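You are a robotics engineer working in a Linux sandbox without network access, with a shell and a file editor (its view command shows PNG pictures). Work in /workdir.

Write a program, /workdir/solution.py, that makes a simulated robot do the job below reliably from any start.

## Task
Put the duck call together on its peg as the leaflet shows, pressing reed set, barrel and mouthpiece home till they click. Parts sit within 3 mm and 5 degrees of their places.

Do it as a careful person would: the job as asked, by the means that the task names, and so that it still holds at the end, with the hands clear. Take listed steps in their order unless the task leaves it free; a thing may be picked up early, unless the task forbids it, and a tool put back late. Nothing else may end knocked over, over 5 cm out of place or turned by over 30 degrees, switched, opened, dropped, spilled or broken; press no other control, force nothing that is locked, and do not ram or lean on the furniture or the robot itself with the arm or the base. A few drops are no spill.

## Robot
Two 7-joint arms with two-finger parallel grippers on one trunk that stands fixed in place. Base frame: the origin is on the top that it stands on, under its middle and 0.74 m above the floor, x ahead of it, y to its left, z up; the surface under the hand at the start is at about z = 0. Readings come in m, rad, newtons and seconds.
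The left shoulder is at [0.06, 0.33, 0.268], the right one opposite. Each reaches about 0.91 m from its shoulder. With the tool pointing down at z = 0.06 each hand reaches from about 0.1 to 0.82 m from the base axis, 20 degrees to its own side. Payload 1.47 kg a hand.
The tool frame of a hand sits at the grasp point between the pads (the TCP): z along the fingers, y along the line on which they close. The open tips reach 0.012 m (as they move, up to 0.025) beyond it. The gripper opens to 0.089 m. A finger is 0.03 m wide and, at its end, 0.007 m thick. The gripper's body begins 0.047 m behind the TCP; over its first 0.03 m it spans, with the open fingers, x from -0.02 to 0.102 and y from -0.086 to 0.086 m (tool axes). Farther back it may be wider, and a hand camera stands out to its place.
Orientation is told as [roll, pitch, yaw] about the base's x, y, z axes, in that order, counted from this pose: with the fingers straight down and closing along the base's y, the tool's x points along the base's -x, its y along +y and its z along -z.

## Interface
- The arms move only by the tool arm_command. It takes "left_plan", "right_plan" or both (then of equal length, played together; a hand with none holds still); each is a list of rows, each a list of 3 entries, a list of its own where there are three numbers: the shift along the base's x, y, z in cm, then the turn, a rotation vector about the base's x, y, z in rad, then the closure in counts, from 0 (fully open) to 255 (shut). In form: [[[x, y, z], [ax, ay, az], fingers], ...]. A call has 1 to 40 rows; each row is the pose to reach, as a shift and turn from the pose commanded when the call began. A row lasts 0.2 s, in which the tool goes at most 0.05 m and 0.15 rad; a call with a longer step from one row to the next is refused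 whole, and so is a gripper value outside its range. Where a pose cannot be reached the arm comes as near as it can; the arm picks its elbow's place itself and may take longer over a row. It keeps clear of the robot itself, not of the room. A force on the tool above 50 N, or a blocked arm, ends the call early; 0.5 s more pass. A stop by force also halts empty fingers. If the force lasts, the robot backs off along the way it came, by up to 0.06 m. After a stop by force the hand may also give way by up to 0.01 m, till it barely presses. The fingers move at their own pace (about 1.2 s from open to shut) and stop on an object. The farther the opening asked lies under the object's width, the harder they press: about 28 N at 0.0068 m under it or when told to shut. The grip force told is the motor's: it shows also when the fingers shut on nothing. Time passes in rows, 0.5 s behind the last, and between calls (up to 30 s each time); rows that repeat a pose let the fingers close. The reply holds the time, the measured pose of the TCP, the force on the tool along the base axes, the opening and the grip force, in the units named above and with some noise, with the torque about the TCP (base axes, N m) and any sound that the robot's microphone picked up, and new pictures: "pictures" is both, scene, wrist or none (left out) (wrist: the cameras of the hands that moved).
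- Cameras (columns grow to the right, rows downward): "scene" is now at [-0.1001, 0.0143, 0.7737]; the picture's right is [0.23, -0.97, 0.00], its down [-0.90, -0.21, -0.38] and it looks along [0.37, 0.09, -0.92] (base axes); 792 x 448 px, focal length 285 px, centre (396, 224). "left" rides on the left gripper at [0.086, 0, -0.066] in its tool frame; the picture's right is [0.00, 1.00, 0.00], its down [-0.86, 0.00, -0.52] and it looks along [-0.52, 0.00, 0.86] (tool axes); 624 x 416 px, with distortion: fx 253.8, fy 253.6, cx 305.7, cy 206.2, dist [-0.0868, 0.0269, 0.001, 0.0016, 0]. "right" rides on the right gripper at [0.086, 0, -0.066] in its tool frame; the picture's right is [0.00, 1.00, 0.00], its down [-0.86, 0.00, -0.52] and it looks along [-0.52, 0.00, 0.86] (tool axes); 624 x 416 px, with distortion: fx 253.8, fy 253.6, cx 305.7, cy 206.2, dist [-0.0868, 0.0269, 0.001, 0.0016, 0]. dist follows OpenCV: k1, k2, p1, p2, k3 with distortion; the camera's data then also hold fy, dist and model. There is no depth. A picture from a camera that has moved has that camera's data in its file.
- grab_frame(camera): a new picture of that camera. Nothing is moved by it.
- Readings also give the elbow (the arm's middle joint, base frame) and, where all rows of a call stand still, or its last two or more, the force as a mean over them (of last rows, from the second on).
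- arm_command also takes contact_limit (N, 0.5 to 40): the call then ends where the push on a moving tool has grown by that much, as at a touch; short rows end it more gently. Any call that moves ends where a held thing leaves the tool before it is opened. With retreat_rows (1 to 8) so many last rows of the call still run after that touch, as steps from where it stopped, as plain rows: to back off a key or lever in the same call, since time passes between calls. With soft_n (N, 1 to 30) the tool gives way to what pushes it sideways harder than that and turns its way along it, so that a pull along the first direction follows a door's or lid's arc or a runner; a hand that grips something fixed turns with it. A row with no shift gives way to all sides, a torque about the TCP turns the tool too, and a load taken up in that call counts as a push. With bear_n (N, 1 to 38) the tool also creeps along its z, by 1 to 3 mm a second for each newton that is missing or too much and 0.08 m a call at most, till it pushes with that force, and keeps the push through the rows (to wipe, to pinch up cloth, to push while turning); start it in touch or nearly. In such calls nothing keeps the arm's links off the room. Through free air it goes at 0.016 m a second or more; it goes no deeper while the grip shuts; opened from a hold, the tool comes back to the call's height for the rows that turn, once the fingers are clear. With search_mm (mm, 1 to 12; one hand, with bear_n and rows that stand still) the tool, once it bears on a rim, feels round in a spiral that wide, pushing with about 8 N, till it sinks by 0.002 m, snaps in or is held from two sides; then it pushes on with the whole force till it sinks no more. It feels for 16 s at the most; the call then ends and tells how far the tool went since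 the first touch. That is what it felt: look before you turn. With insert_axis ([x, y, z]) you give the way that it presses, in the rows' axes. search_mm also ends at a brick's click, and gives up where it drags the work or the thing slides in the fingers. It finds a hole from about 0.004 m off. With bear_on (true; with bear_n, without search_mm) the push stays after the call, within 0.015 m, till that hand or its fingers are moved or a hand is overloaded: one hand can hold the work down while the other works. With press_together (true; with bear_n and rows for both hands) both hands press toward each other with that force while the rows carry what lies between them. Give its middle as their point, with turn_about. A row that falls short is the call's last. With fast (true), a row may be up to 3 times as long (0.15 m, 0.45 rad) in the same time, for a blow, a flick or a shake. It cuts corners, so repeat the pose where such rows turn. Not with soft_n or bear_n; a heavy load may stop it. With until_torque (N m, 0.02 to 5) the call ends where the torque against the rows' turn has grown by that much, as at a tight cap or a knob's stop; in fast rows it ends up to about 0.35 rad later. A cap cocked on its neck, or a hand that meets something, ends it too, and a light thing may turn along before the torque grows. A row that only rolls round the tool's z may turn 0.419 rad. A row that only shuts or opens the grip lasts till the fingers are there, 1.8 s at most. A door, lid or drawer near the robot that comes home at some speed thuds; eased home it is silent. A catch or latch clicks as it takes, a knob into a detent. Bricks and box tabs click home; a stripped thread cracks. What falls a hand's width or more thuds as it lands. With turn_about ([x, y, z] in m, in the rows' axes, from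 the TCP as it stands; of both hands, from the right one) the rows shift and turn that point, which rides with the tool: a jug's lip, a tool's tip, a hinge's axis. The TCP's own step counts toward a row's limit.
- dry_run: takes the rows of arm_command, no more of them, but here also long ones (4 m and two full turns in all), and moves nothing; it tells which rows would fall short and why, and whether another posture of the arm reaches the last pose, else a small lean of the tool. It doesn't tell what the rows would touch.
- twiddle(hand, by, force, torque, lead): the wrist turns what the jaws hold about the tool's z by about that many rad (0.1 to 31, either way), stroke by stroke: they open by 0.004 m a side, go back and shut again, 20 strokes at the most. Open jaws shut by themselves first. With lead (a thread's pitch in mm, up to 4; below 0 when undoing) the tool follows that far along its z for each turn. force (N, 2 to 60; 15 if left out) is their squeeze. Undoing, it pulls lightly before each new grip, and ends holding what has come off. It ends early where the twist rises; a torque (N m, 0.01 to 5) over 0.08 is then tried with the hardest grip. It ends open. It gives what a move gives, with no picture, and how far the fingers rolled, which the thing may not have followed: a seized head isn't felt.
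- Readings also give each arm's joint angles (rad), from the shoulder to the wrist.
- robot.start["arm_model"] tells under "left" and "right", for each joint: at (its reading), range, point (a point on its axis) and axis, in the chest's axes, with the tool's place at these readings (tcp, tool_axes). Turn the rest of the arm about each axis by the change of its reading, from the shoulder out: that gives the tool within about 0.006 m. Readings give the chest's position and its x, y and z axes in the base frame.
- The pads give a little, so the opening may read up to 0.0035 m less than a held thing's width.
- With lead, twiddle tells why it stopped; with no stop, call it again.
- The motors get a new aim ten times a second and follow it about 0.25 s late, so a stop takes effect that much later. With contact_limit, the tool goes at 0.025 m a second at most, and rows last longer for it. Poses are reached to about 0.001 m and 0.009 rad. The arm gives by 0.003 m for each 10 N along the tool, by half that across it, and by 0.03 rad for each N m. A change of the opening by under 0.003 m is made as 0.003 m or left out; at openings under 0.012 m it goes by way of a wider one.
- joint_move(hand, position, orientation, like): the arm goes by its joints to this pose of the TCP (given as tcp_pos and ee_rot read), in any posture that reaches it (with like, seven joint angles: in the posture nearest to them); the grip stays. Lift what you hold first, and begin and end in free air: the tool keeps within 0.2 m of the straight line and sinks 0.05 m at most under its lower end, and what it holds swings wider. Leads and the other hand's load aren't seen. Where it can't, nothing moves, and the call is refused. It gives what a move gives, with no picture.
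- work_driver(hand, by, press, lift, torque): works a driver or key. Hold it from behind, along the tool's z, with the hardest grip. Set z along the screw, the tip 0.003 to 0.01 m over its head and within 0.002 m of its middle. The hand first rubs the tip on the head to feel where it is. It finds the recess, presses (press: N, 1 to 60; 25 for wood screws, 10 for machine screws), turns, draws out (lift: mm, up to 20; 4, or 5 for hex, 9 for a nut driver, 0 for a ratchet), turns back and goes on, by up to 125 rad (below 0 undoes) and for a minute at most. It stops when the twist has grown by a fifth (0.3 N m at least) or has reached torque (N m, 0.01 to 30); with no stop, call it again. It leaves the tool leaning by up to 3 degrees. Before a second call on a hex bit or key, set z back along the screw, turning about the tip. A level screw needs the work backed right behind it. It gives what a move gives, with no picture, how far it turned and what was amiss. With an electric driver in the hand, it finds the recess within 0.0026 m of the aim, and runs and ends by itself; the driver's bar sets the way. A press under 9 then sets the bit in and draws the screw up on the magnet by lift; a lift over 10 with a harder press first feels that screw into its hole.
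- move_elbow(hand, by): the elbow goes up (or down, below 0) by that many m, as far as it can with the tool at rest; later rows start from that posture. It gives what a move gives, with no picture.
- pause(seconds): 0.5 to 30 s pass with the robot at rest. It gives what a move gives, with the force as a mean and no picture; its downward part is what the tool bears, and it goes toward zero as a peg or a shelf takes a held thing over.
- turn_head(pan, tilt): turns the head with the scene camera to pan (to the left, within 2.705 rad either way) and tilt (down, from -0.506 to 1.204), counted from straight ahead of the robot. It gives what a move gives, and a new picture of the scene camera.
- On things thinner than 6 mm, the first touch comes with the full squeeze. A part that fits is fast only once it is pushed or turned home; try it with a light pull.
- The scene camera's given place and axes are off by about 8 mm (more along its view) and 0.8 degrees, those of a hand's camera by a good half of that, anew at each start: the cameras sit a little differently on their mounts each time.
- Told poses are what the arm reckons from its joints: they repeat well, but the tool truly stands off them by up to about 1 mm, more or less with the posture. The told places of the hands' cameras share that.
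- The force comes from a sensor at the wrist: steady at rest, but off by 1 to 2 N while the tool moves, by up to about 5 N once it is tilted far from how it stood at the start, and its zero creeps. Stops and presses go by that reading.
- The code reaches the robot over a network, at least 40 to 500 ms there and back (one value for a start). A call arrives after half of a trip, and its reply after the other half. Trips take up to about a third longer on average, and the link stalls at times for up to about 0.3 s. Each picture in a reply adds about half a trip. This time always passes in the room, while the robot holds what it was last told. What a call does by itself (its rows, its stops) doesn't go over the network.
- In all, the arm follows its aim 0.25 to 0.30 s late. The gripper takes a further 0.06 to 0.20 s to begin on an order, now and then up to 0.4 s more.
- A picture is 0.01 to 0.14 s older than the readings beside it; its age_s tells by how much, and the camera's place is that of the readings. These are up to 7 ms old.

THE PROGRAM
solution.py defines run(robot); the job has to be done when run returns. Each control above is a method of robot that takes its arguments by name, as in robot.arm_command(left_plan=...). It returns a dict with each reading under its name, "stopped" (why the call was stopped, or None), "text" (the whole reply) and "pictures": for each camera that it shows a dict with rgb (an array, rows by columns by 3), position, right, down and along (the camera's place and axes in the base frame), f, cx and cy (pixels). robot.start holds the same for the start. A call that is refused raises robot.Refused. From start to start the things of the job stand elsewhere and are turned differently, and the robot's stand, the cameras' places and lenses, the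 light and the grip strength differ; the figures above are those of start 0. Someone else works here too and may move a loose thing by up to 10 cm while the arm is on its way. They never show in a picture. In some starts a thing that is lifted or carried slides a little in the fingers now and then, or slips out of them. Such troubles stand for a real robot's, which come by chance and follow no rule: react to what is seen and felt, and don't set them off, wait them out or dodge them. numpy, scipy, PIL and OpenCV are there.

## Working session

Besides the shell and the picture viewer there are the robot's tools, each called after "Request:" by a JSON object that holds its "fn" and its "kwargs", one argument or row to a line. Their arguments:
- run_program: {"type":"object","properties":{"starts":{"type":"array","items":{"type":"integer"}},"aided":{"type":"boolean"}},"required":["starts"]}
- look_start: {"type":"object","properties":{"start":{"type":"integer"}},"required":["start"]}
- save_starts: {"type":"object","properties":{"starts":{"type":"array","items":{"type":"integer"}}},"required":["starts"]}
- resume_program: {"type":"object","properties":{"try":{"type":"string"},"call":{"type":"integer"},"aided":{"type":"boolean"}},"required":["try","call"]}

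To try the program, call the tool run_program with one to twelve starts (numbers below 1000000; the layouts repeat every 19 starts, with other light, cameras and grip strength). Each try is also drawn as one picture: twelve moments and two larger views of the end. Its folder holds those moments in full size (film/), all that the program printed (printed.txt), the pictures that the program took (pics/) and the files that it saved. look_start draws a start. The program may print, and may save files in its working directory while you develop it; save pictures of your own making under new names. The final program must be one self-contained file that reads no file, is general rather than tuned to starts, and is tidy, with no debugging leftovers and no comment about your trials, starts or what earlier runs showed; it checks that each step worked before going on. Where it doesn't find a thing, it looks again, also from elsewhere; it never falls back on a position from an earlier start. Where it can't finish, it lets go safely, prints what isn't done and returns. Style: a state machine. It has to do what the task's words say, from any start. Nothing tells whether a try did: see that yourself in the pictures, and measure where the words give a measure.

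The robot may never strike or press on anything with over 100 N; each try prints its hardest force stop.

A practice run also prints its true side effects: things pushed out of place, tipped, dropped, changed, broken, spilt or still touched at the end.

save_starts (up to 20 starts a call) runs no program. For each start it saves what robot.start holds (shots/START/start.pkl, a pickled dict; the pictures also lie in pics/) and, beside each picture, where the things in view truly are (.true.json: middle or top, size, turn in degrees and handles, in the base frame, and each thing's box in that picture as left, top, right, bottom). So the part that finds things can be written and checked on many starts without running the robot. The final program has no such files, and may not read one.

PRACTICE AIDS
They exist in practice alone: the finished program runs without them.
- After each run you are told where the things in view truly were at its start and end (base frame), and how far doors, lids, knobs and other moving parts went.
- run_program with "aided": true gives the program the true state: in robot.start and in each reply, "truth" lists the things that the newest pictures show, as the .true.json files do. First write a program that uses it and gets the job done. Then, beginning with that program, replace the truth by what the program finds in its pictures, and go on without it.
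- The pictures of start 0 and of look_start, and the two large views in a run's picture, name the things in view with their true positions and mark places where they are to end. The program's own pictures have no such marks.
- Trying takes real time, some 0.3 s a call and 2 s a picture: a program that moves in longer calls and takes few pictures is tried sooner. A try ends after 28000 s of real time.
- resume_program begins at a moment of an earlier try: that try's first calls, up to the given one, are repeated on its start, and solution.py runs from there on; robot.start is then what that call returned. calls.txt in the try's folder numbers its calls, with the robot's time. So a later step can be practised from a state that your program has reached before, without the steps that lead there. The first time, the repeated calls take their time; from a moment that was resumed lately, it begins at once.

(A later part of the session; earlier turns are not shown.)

View /workdir/view/a.png

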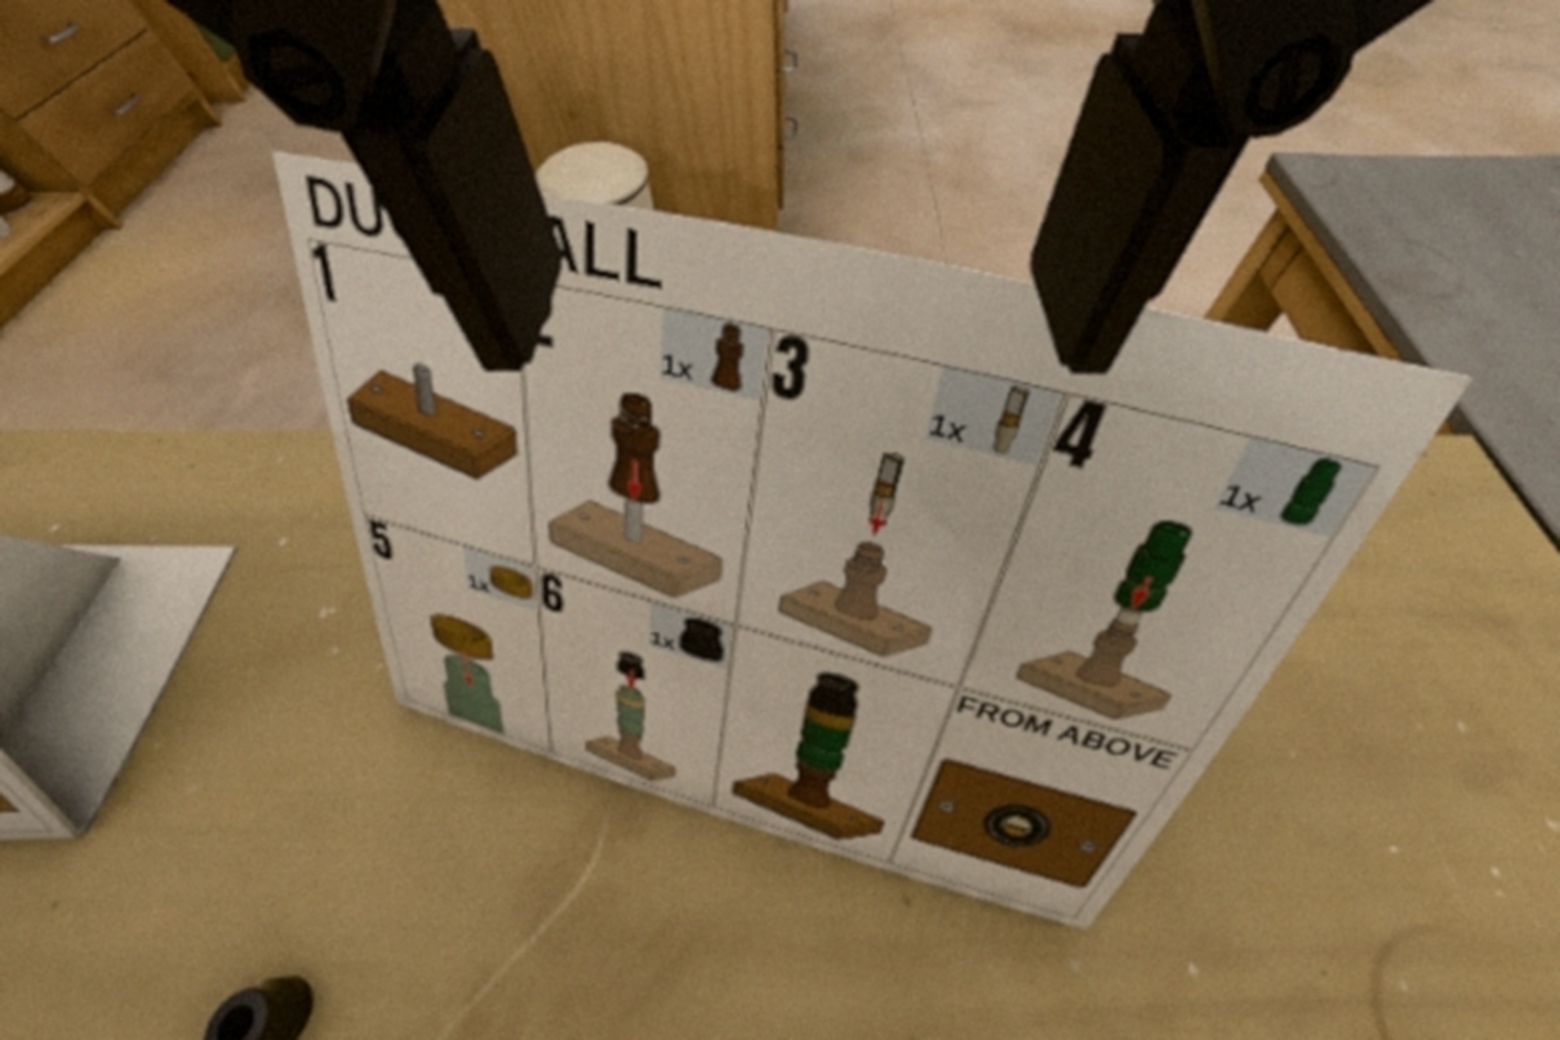

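View /workdir/view/scenes6.png

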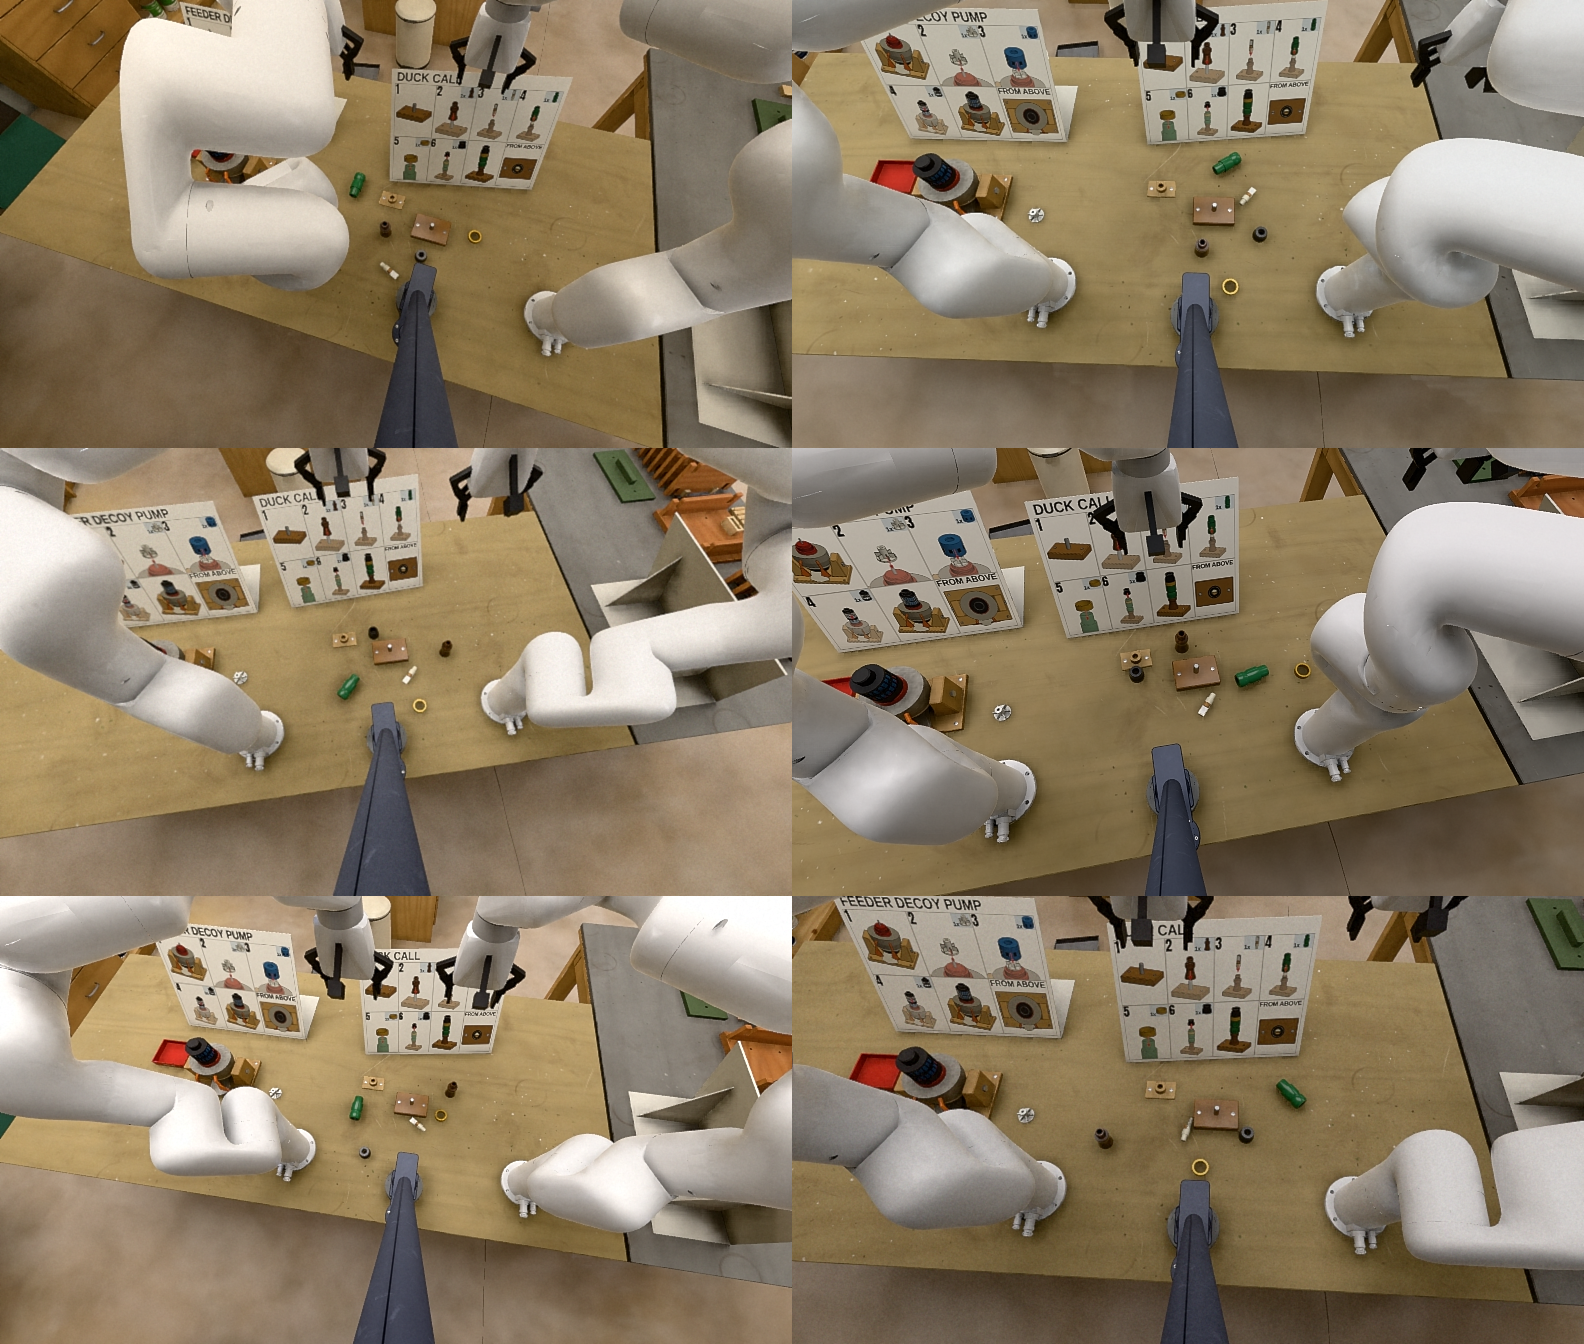

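View /workdir/view/scenes12.png

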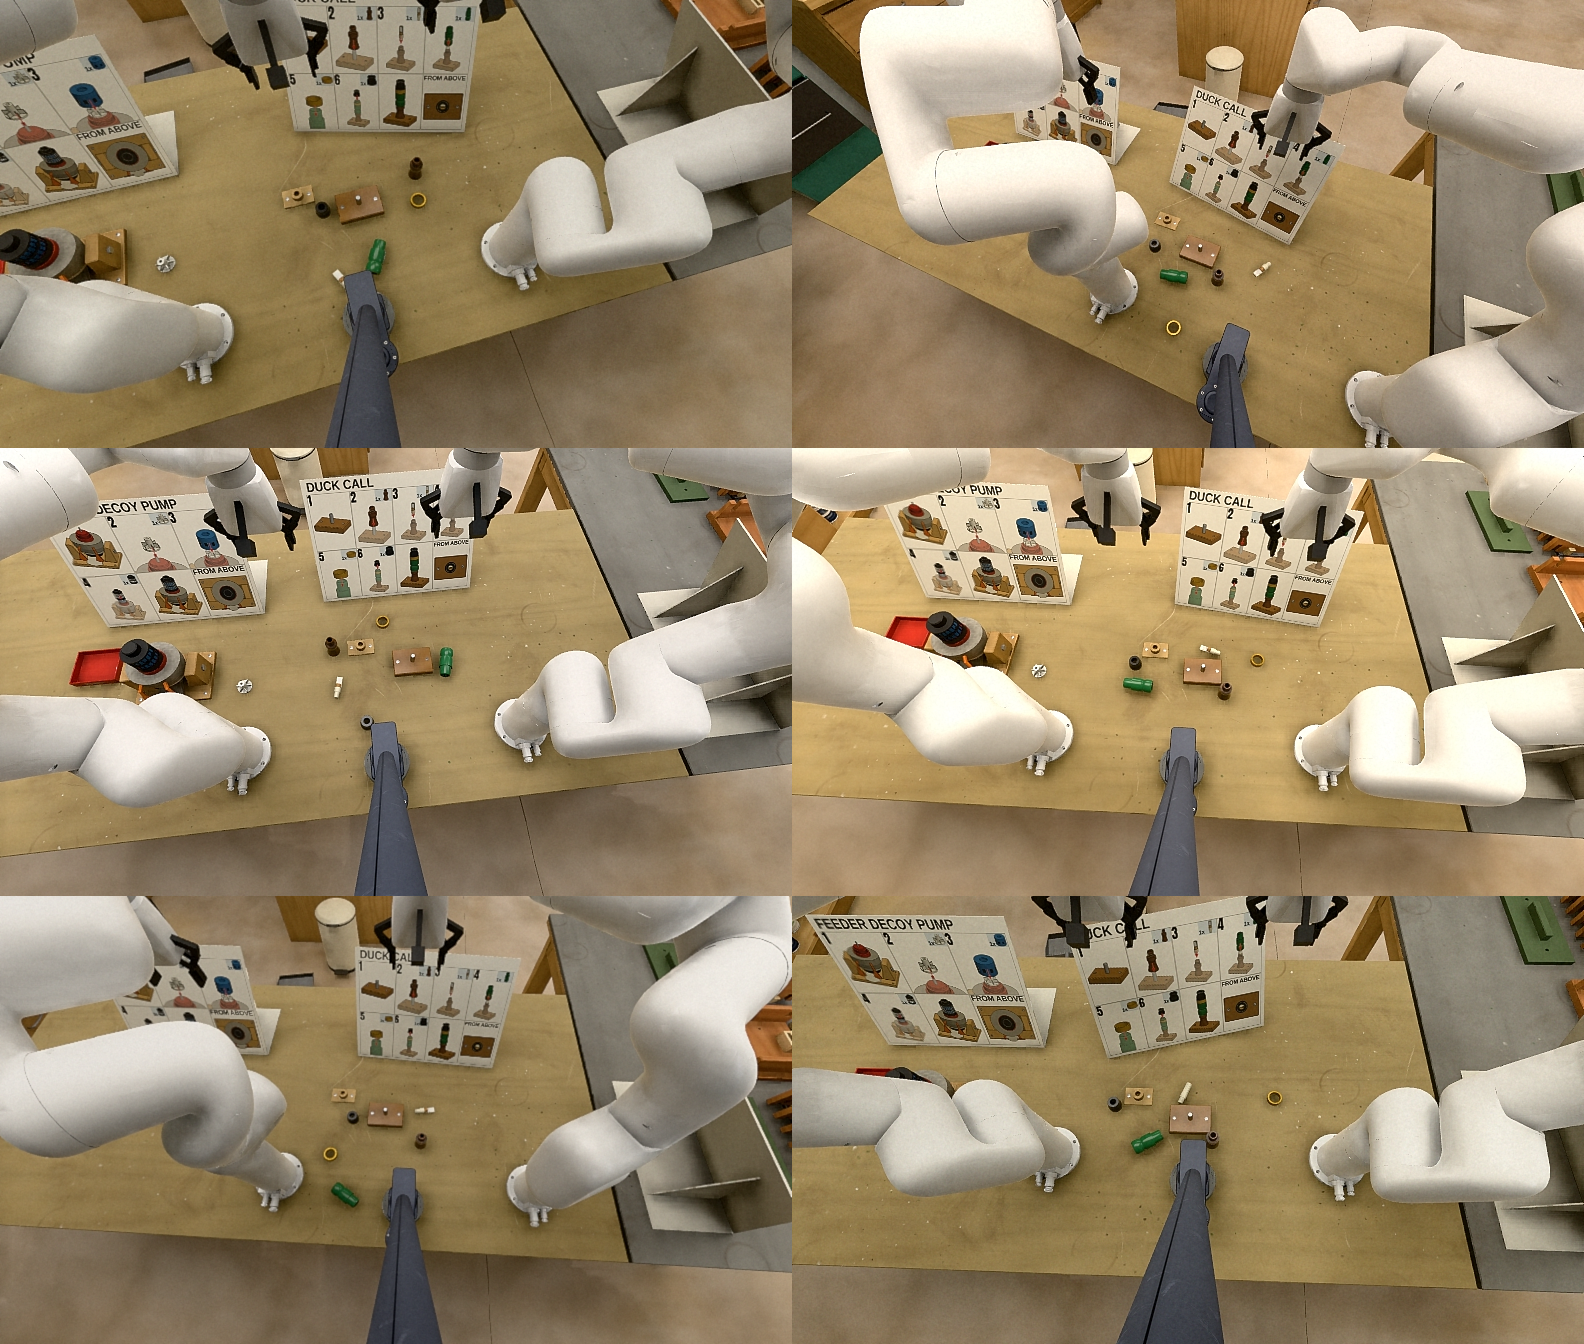

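```bash
cd /workdir; mkdir -p dev; cat > dev/common.py <<'EOF'
import numpy as np, pickle, json, cv2, glob, os
from scipy.spatial.transform import Rotation as Rot
def start(s): return pickle.load(open(f'/workdir/shots/{s}/start.pkl','rb'))
def truth(s):
    seen={}
    for c in ['scene','left','right']:
        for t in json.load(open(f'/workdir/shots/{s}/pics/000_{c}.true.json'))['things']:
            if t['name']=='leaflet' and 'leaflet' in seen and seen['leaflet']['centre']!=t['centre']:
                seen['leaflet2']=t
            else: seen[t['name']]=t
    return seen
def loadpic(path):
    d=json.load(open(path.replace('.png','.json')))
    d['rgb']=cv2.imread(path)[:,:,::-1].copy()
    return d
def back(p,u,v,z):
    K=np.array([[p['f'],0,p['cx']],[0,p.get('fy',p['f']),p['cy']],[0,0,1.]])
    xy=cv2.undistortPoints(np.array([[[u,v]]],float),K,np.array(p.get('dist',np.zeros(5)),float))[0,0]
    d=xy[0]*np.array(p['right'])+xy[1]*np.array(p['down'])+np.array(p['along'])
    o=np.array(p['position'])
    return o+d*(z-o[2])/d[2]
EOF
python3 -c "
import sys; sys.path.insert(0,'dev')
from common import *
np.set_printoptions(precision=3,suppress=True)
px={0:[(423,228),(385,203),(419,265)],1:[(1194-792,256),(1150-792,243)],2:[(417,679-448),(364,659-448)],3:[(1151-792,724-448),(1104-792,713-448)],4:[(438,1110-896),(378,1088-896)],5:[(1176-792,1111-896),(1115-792,1100-896)]}
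for s in px:
    p=start(s)['pictures']['scene']
    print(s,[back(p,u,v,0.02) for u,v in px[s]])
"

```

```text
0 [array([0.209, 0.009, 0.02 ]), array([0.261, 0.133, 0.02 ]), array([ 0.101, -0.002,  0.02 ])]
1 [array([ 0.239, -0.049,  0.02 ]), array([0.292, 0.079, 0.02 ])]
2 [array([ 0.256, -0.04 ,  0.02 ]), array([0.306, 0.088, 0.02 ])]
3 [array([0.178, 0.046, 0.02 ]), array([0.232, 0.173, 0.02 ])]
4 [array([ 0.203, -0.104,  0.02 ]), array([0.261, 0.027, 0.02 ])]
5 [array([ 0.242, -0.044,  0.02 ]), array([0.294, 0.089, 0.02 ])]
```

Request:
{"fn": "look_start", "kwargs": {
  "start": 4
}}

```text
time_s: 0.0
left_tcp_pos: [0.4611, 0.0383, 0.2336]
left_ee_rot: [0.0, 0.0, 0.0]
left_contact_force: [0.0, 0.0, 0.0]
left_wrist_torque: [0.0, 0.0, 0.0]
left_grip_width: 0.0889
left_gripper_force: 0.0
left_joint angles: [0.393, 0.086, 0.243, 1.925, -0.023, 1.133, -2.496]
left_elbow: [0.1248, 0.2891, 0.5562]
right_tcp_pos: [0.3674, -0.2828, 0.3164]
right_ee_rot: [-0.002, -0.002, -0.002]
right_contact_force: [0.0, 0.0, 0.0]
right_wrist_torque: [0.0, 0.0, 0.0]
right_grip_width: 0.0889
right_gripper_force: 0.1
right_joint angles: [1.234, -0.862, -0.707, 2.274, -0.518, 1.592, -2.424]
right_elbow: [0.027, -0.527, 0.489]
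chest position: [0.0, -0.0001, 0.268]
chest axes: [[1.0, -0.0002, 0.0], [0.0002, 1.0, 0.0], [0.0, 0.0, 1.0]]
head pan, tilt: [-0.033, 1.21]
pictures: runs/002_start4/pics/000_scene.png, runs/002_start4/pics/000_right.png, runs/002_start4/pics/000_left.png
```

View /workdir/runs/002_start4/pics/000_scene.png

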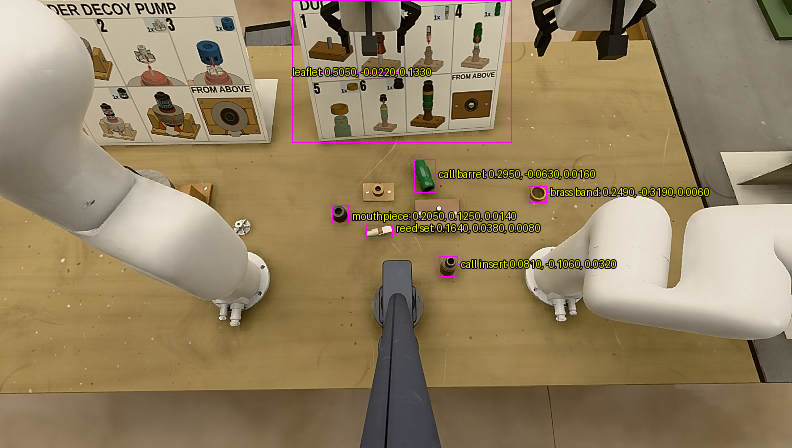

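```bash
cd /workdir; cat > dev/explib.py <<'EOF'
import numpy as np, pickle
from scipy.spatial.transform import Rotation as Rot
np.set_printoptions(precision=4,suppress=True)
R0=np.diag([-1.,1,-1])
def rz(a): return Rot.from_rotvec([0,0,a]).as_matrix()
def ry(a): return Rot.from_rotvec([0,a,0]).as_matrix()
def rx(a): return Rot.from_rotvec([a,0,0]).as_matrix()
D=np.radians
class X:
    def __init__(s,robot):
        s.r=robot; s.st=robot.start; s.g={'left':0,'right':0}; s.log=[]
    def pose(s,h):
        return np.array(s.st[h+'_tcp_pos'],float), Rot.from_euler('xyz',s.st[h+'_ee_rot']).as_matrix()@R0
    def note(s,rep,h,tag=''):
        s.st=rep
        print(tag,h,'t',rep['time_s'],'p',rep[h+'_tcp_pos'],'r',rep[h+'_ee_rot'],'F',rep[h+'_contact_force'],'T',rep[h+'_wrist_torque'],'w',rep[h+'_grip_width'],rep[h+'_gripper_force'],'q',rep[h+'_joint angles'],'STOP' if rep['stopped'] else '',rep['stopped'] or '')
        return rep
    def move(s,h,p=None,R=None,g=None,step=0.03,rstep=0.12,pic='none',hold=1,tag='',**kw):
        p0,Ra=s.pose(h)
        p=p0 if p is None else np.array(p,float); R=Ra if R is None else R
        if g is not None: s.g[h]=g
        rv=Rot.from_matrix(R@Ra.T).as_rotvec(); d=p-p0
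        n=int(max(1,np.ceil(np.linalg.norm(d)/step),np.ceil(np.linalg.norm(rv)/rstep)))
        n=min(n,40-hold)
        rows=[[(d*100*k/n).tolist(),(rv*k/n).tolist(),s.g[h]] for k in range(1,n+1)]
        rows+= [rows[-1]]*hold
        return s.note(s.r.arm_command(**{h+'_plan':rows},pictures=pic,**kw),h,tag)
    def jmove(s,h,p,R,like=None,tag=''):
        e=Rot.from_matrix(R@R0.T).as_euler('xyz').tolist()
        kw={} if like is None else {'like':list(map(float,like))}
        return s.note(s.r.joint_move(hand=h,position=list(map(float,p)),orientation=e,**kw),h,tag)
EOF
cat dev/explib.py > solution.py; cat >> solution.py <<'EOF'
def run(robot):
    x=X(robot)
    Y=rz(D(-17))
    c=np.array([0.506,0.007,0.133])
    # leaflet
    for lat,z,back in [(0.0,0.27,0.10),(0.1,0.22,0.075),(0.0,0.22,0.075),(-0.12,0.22,0.075),(-0.12,0.12,0.14),(0.0,0.12,0.14),(0.1,0.12,0.14)]:
        r=x.move('right',c*[1,1,0]+Y@[-back+0.03,lat,z],Y@ry(D(-20))@R0,pic='wrist')
    print(r['text'])
    x.move('right',[0.3,0.0,0.2],R0)
    x.move('right',[0.22,0.0,0.2],ry(D(30))@R0,pic='wrist')
    x.move('right',[0.21,0.009,0.10],R0,pic='wrist')
    x.move('right',[0.17,0.009,0.10],ry(D(30))@R0,pic='wrist')
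    x.move('right',[0.212,-0.217,0.11],R0,pic='wrist')
    x.move('right',[0.18,-0.217,0.11],ry(D(30))@R0,pic='wrist')
    x.move('right',[0.3,-0.25,0.2],R0,pic='none')
    x.move('left',[0.313,0.252,0.07],R0,pic='wrist')
    x.move('left',[0.28,0.252,0.07],ry(D(30))@R0,pic='wrist')
    x.move('left',[0.19,0.238,0.08],ry(D(30))@R0,pic='wrist')
    x.move('left',[0.15,0.151,0.06],ry(D(30))@R0,pic='wrist')
    x.move('left',[0.191,0.151,0.04],R0,pic='wrist')
    x.move('left',[0.261,0.133,0.06],R0,pic='wrist')
    x.move('left',[0.22,0.133,0.06],ry(D(30))@R0,pic='wrist')
    x.move('left',[0.25,0.15,0.2],R0)
    x.move('left',[0.25,0.15,0.2],rz(D(-90))@R0,pic='wrist')
    x.move('left',[0.22,0.15,0.2],rz(D(-140))@R0,pic='both')
    print(robot.turn_head(pan=0.0,tilt=1.2)['text'])
EOF
```

```text
(no output)
```

Request:
{"fn": "run_program", "kwargs": {
  "starts": [0],
  "aided": true
}}

```text
start 0: the program ran to its end; ended at 53 s after 25 calls; force stops 0; side effects: none; picture: runs/003_start0/film.png
truly, at the start (base frame, m): call insert middle [0.212, -0.217, 0.032], turned -142.0 degrees; brass band middle [0.068, 0.06, 0.006], turned 17.0 degrees; reed set middle [0.191, 0.151, 0.008], turned 43.0 degrees; call barrel middle [0.224, 0.238, 0.016], turned -121.0 degrees; mouthpiece middle [0.313, 0.252, 0.014], turned 105.0 degrees; leaflet middle [0.506, 0.007, 0.133], turned -107.0 degrees; pump cover middle [0.22, 0.61, 0.139], turned -90.0 degrees; new impeller middle [0.18, 0.44, 0.012], turned -90.0 degrees; leaflet middle [0.489, 0.61, 0.133], turned -90.0 degrees
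truly, at the end (base frame, m): call insert middle [0.212, -0.217, 0.032], turned -142.0 degrees; brass band middle [0.068, 0.06, 0.006], turned 17.0 degrees; reed set middle [0.191, 0.151, 0.008], turned 43.0 degrees; call barrel middle [0.224, 0.238, 0.016], turned -121.0 degrees; mouthpiece middle [0.313, 0.252, 0.014], turned 105.0 degrees; leaflet middle [0.506, 0.007, 0.133], turned -107.0 degrees
 31.6 p [0.3127, 0.252, 0.0701] r [-0.003, 0.001, 0.0] F [-0.1, 0.0, -0.2] T [-0.01, -0.03, 0.0] w 0.0887 0.0 q [1.244, -0.742, -1.121, 2.887, -0.908, 0.874, -2.199]  
 left t 33.7 p [0.2803, 0.2519, 0.0697] r [0.004, 0.524, 0.0] F [-0.3, -0.1, 0.0] T [0.02, -0.03, 0.0] w 0.0887 0.0 q [1.693, -0.641, -1.497, 2.601, -0.48, 1.211, -2.442]  
 left t 35.5 p [0.1904, 0.2385, 0.0801] r [0.002, 0.522, -0.002] F [0.2, 0.1, 0.0] T [-0.02, 0.03, 0.02] w 0.0887 0.0 q [1.388, -0.799, -1.157, 2.873, -0.475, 1.239, -2.295]  
 left t 37.4 p [0.1493, 0.1508, 0.0599] r [0.0, 0.524, 0.005] F [-0.1, 0.0, 0.0] T [0.0, -0.01, 0.01] w 0.0887 0.1 q [1.812, -0.637, -1.232, 2.894, -0.295, 0.929, -2.128]  
 left t 39.4 p [0.1919, 0.1508, 0.0405] r [-0.003, -0.002, 0.0] F [-0.3, -0.2, 0.1] T [0.01, -0.05, 0.0] w 0.0887 0.0 q [1.487, -0.557, -0.803, 3.075, -0.735, 0.6, -1.738]  
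 left t 41.0 p [0.2606, 0.1334, 0.0596] r [0.005, 0.002, 0.0] F [-0.1, -0.1, 0.0] T [0.0, -0.02, 0.0] w 0.0887 0.0 q [1.585, -0.429, -0.935, 2.871, -0.609, 0.632, -1.934]  
 left t 43.1 p [0.2197, 0.1325, 0.0596] r [-0.009, 0.525, -0.007] F [0.0, -0.1, 0.1] T [0.03, -0.01, 0.0] w 0.0887 0.0 q [2.065, -0.436, -1.48, 2.669, -0.129, 0.948, -2.36]  
 left t 45.1 p [0.2504, 0.1507, 0.201] r [0.003, 0.0, 0.007] F [0.0, -0.1, -0.4] T [0.0, 0.01, 0.0] w 0.0887 0.1 q [1.445, -0.883, -0.59, 2.71, -0.469, 1.262, -1.937]  
 left t 48.9 p [0.2499, 0.149, 0.1992] r [-0.004, 0.002, -1.573] F [-0.1, -0.2, -0.2] T [0.02, -0.02, 0.0] w 0.0887 0.0 q [2.046, -1.382, -0.904, 2.642, -0.89, 1.7, -3.058]  
 left t 50.9 p [0.2338, 0.1497, 0.2002] r [0.0, -0.003, -2.037] F [0.2, -0.1, -0.3] T [0.02, 0.02, 0.0] w 0.0887 0.1 q [2.648, -2.023, -0.744, 2.59, -1.07, 2.37, -3.065]  
time_s: 52.5
left_tcp_pos: [0.2338, 0.1498, 0.2003]
left_ee_rot: [0.002, -0.002, -2.037]
left_contact_force: [0.2, -0.2, -0.2]
left_wrist_torque: [0.02, 0.02, 0.01]
left_grip_width: 0.0887
left_gripper_force: 0.1
left_joint angles: [2.648, -2.023, -0.744, 2.592, -1.07, 2.37, -3.065]
left_elbow: [0.324, 0.4319, 0.1749]
right_tcp_pos: [0.2994, -0.2496, 0.2001]
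right_ee_rot: [0.002, 0.002, -0.001]
right_contact_force: [-0.3, 0.2, 0.0]
right_wrist_torque: [-0.05, -0.03, 0.0]
right_grip_width: 0.0887
right_gripper_force: 0.0
right_joint angles: [0.246, -0.777, 0.068, 2.761, 0.054, 1.159, -2.868]
right_elbow: [-0.1039, -0.368, 0.5141]
chest position: [0.0001, -0.0, 0.2679]
chest axes: [[1.0, 0.0, 0.0], [0.0, 1.0, 0.0], [0.0, 0.0, 1.0]]
head pan, tilt: [-0.002, 1.199]
```

```bash
cd /workdir; ls runs/003_start0 runs/003_start0/pics | tr '\n' ' '; cat runs/003_start0/calls.txt | cut -c1-150 | head -8; cat > dev/mont.py <<'EOF'
import sys
from PIL import Image, ImageDraw
# usage: mont.py out cols scale [rot] files...
out,cols,scale=sys.argv[1],int(sys.argv[2]),float(sys.argv[3]); fs=sys.argv[4:]
rot=0
if fs[0]=='rot': rot=180; fs=fs[1:]
ims=[Image.open(f).convert('RGB').rotate(rot) for f in fs]
w=int(max(i.width for i in ims)*scale); h=int(max(i.height for i in ims)*scale)
W=Image.new('RGB',(w*cols,h*((len(ims)+cols-1)//cols)))
for k,(i,f) in enumerate(zip(ims,fs)):
    i=i.resize((int(i.width*scale),int(i.height*scale)),Image.LANCZOS)
    ImageDraw.Draw(i).text((3,3),'/'.join(f.split('/')[-3::2]),fill=(255,0,255))
    W.paste(i,((k%cols)*w,(k//cols)*h))
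W.save(out)
EOF
python3 dev/mont.py view/a.png 2 1.25 rot $(ls runs/003_start0/pics/*right.png | sed -n '3,8p')
```

```text
runs/003_start0: calls.txt film film.png pics printed.txt solution.py  runs/003_start0/pics: 000_left.json 000_left.png 000_right.json 000_right.png 000_scene.json 000_scene.png 001_right.json 001_right.png 002_right.json 002_right.png 003_right.json 003_right.png 005_right.json 005_right.png 006_right.json 006_right.png 007_right.json 007_right.png 009_right.json 009_right.png 011_right.json 011_right.png 013_right.json 013_right.png 014_right.json 014_right.png 015_right.json 015_right.png 017_right.json 017_right.png 019_left.json 019_left.png 021_left.json 021_left.png 022_left.json 022_left.png 023_left.json 023_left.png 025_left.json 025_left.png 026_left.json 026_left.png 027_left.json 027_left.png 030_left.json 030_left.png 032_left.json 032_left.png 032_scene.json 032_scene.png 033_scene.json 033_scene.png 1 1.6 s arm_command
2 3.6 s arm_command
3 5.6 s arm_command
4 7.5 s arm_command
5 9.5 s arm_command
6 11.6 s arm_command
7 13.4 s arm_command
8 15.8 s arm_command
```

View /workdir/view/a.png

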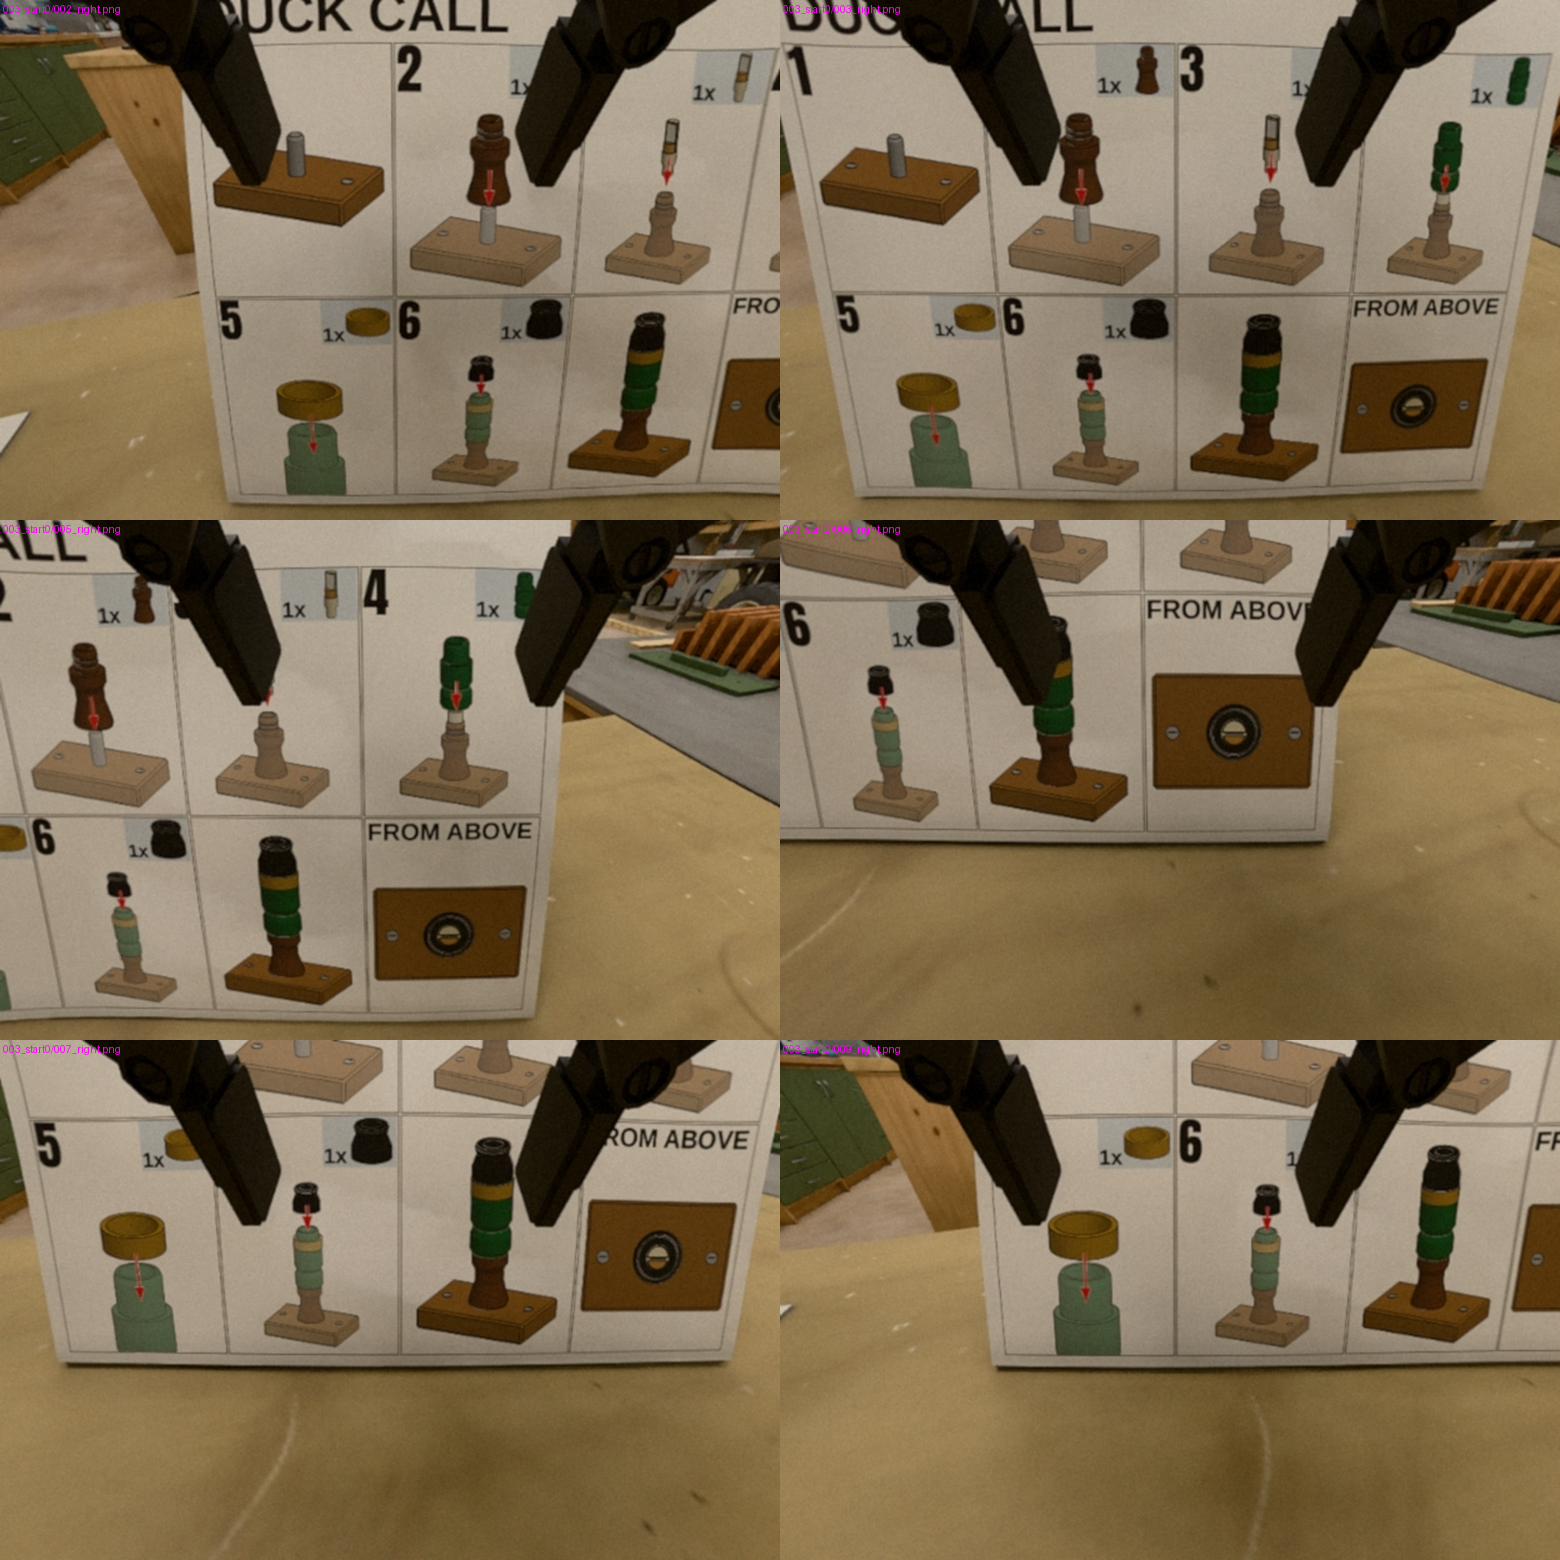

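```bash
cd /workdir; python3 dev/mont.py view/a.png 3 1 rot $(ls runs/003_start0/pics/*right.png | sed -n '9,13p') $(ls runs/003_start0/pics/*left.png | sed -n '2,11p')
```

```text
(no output)
```

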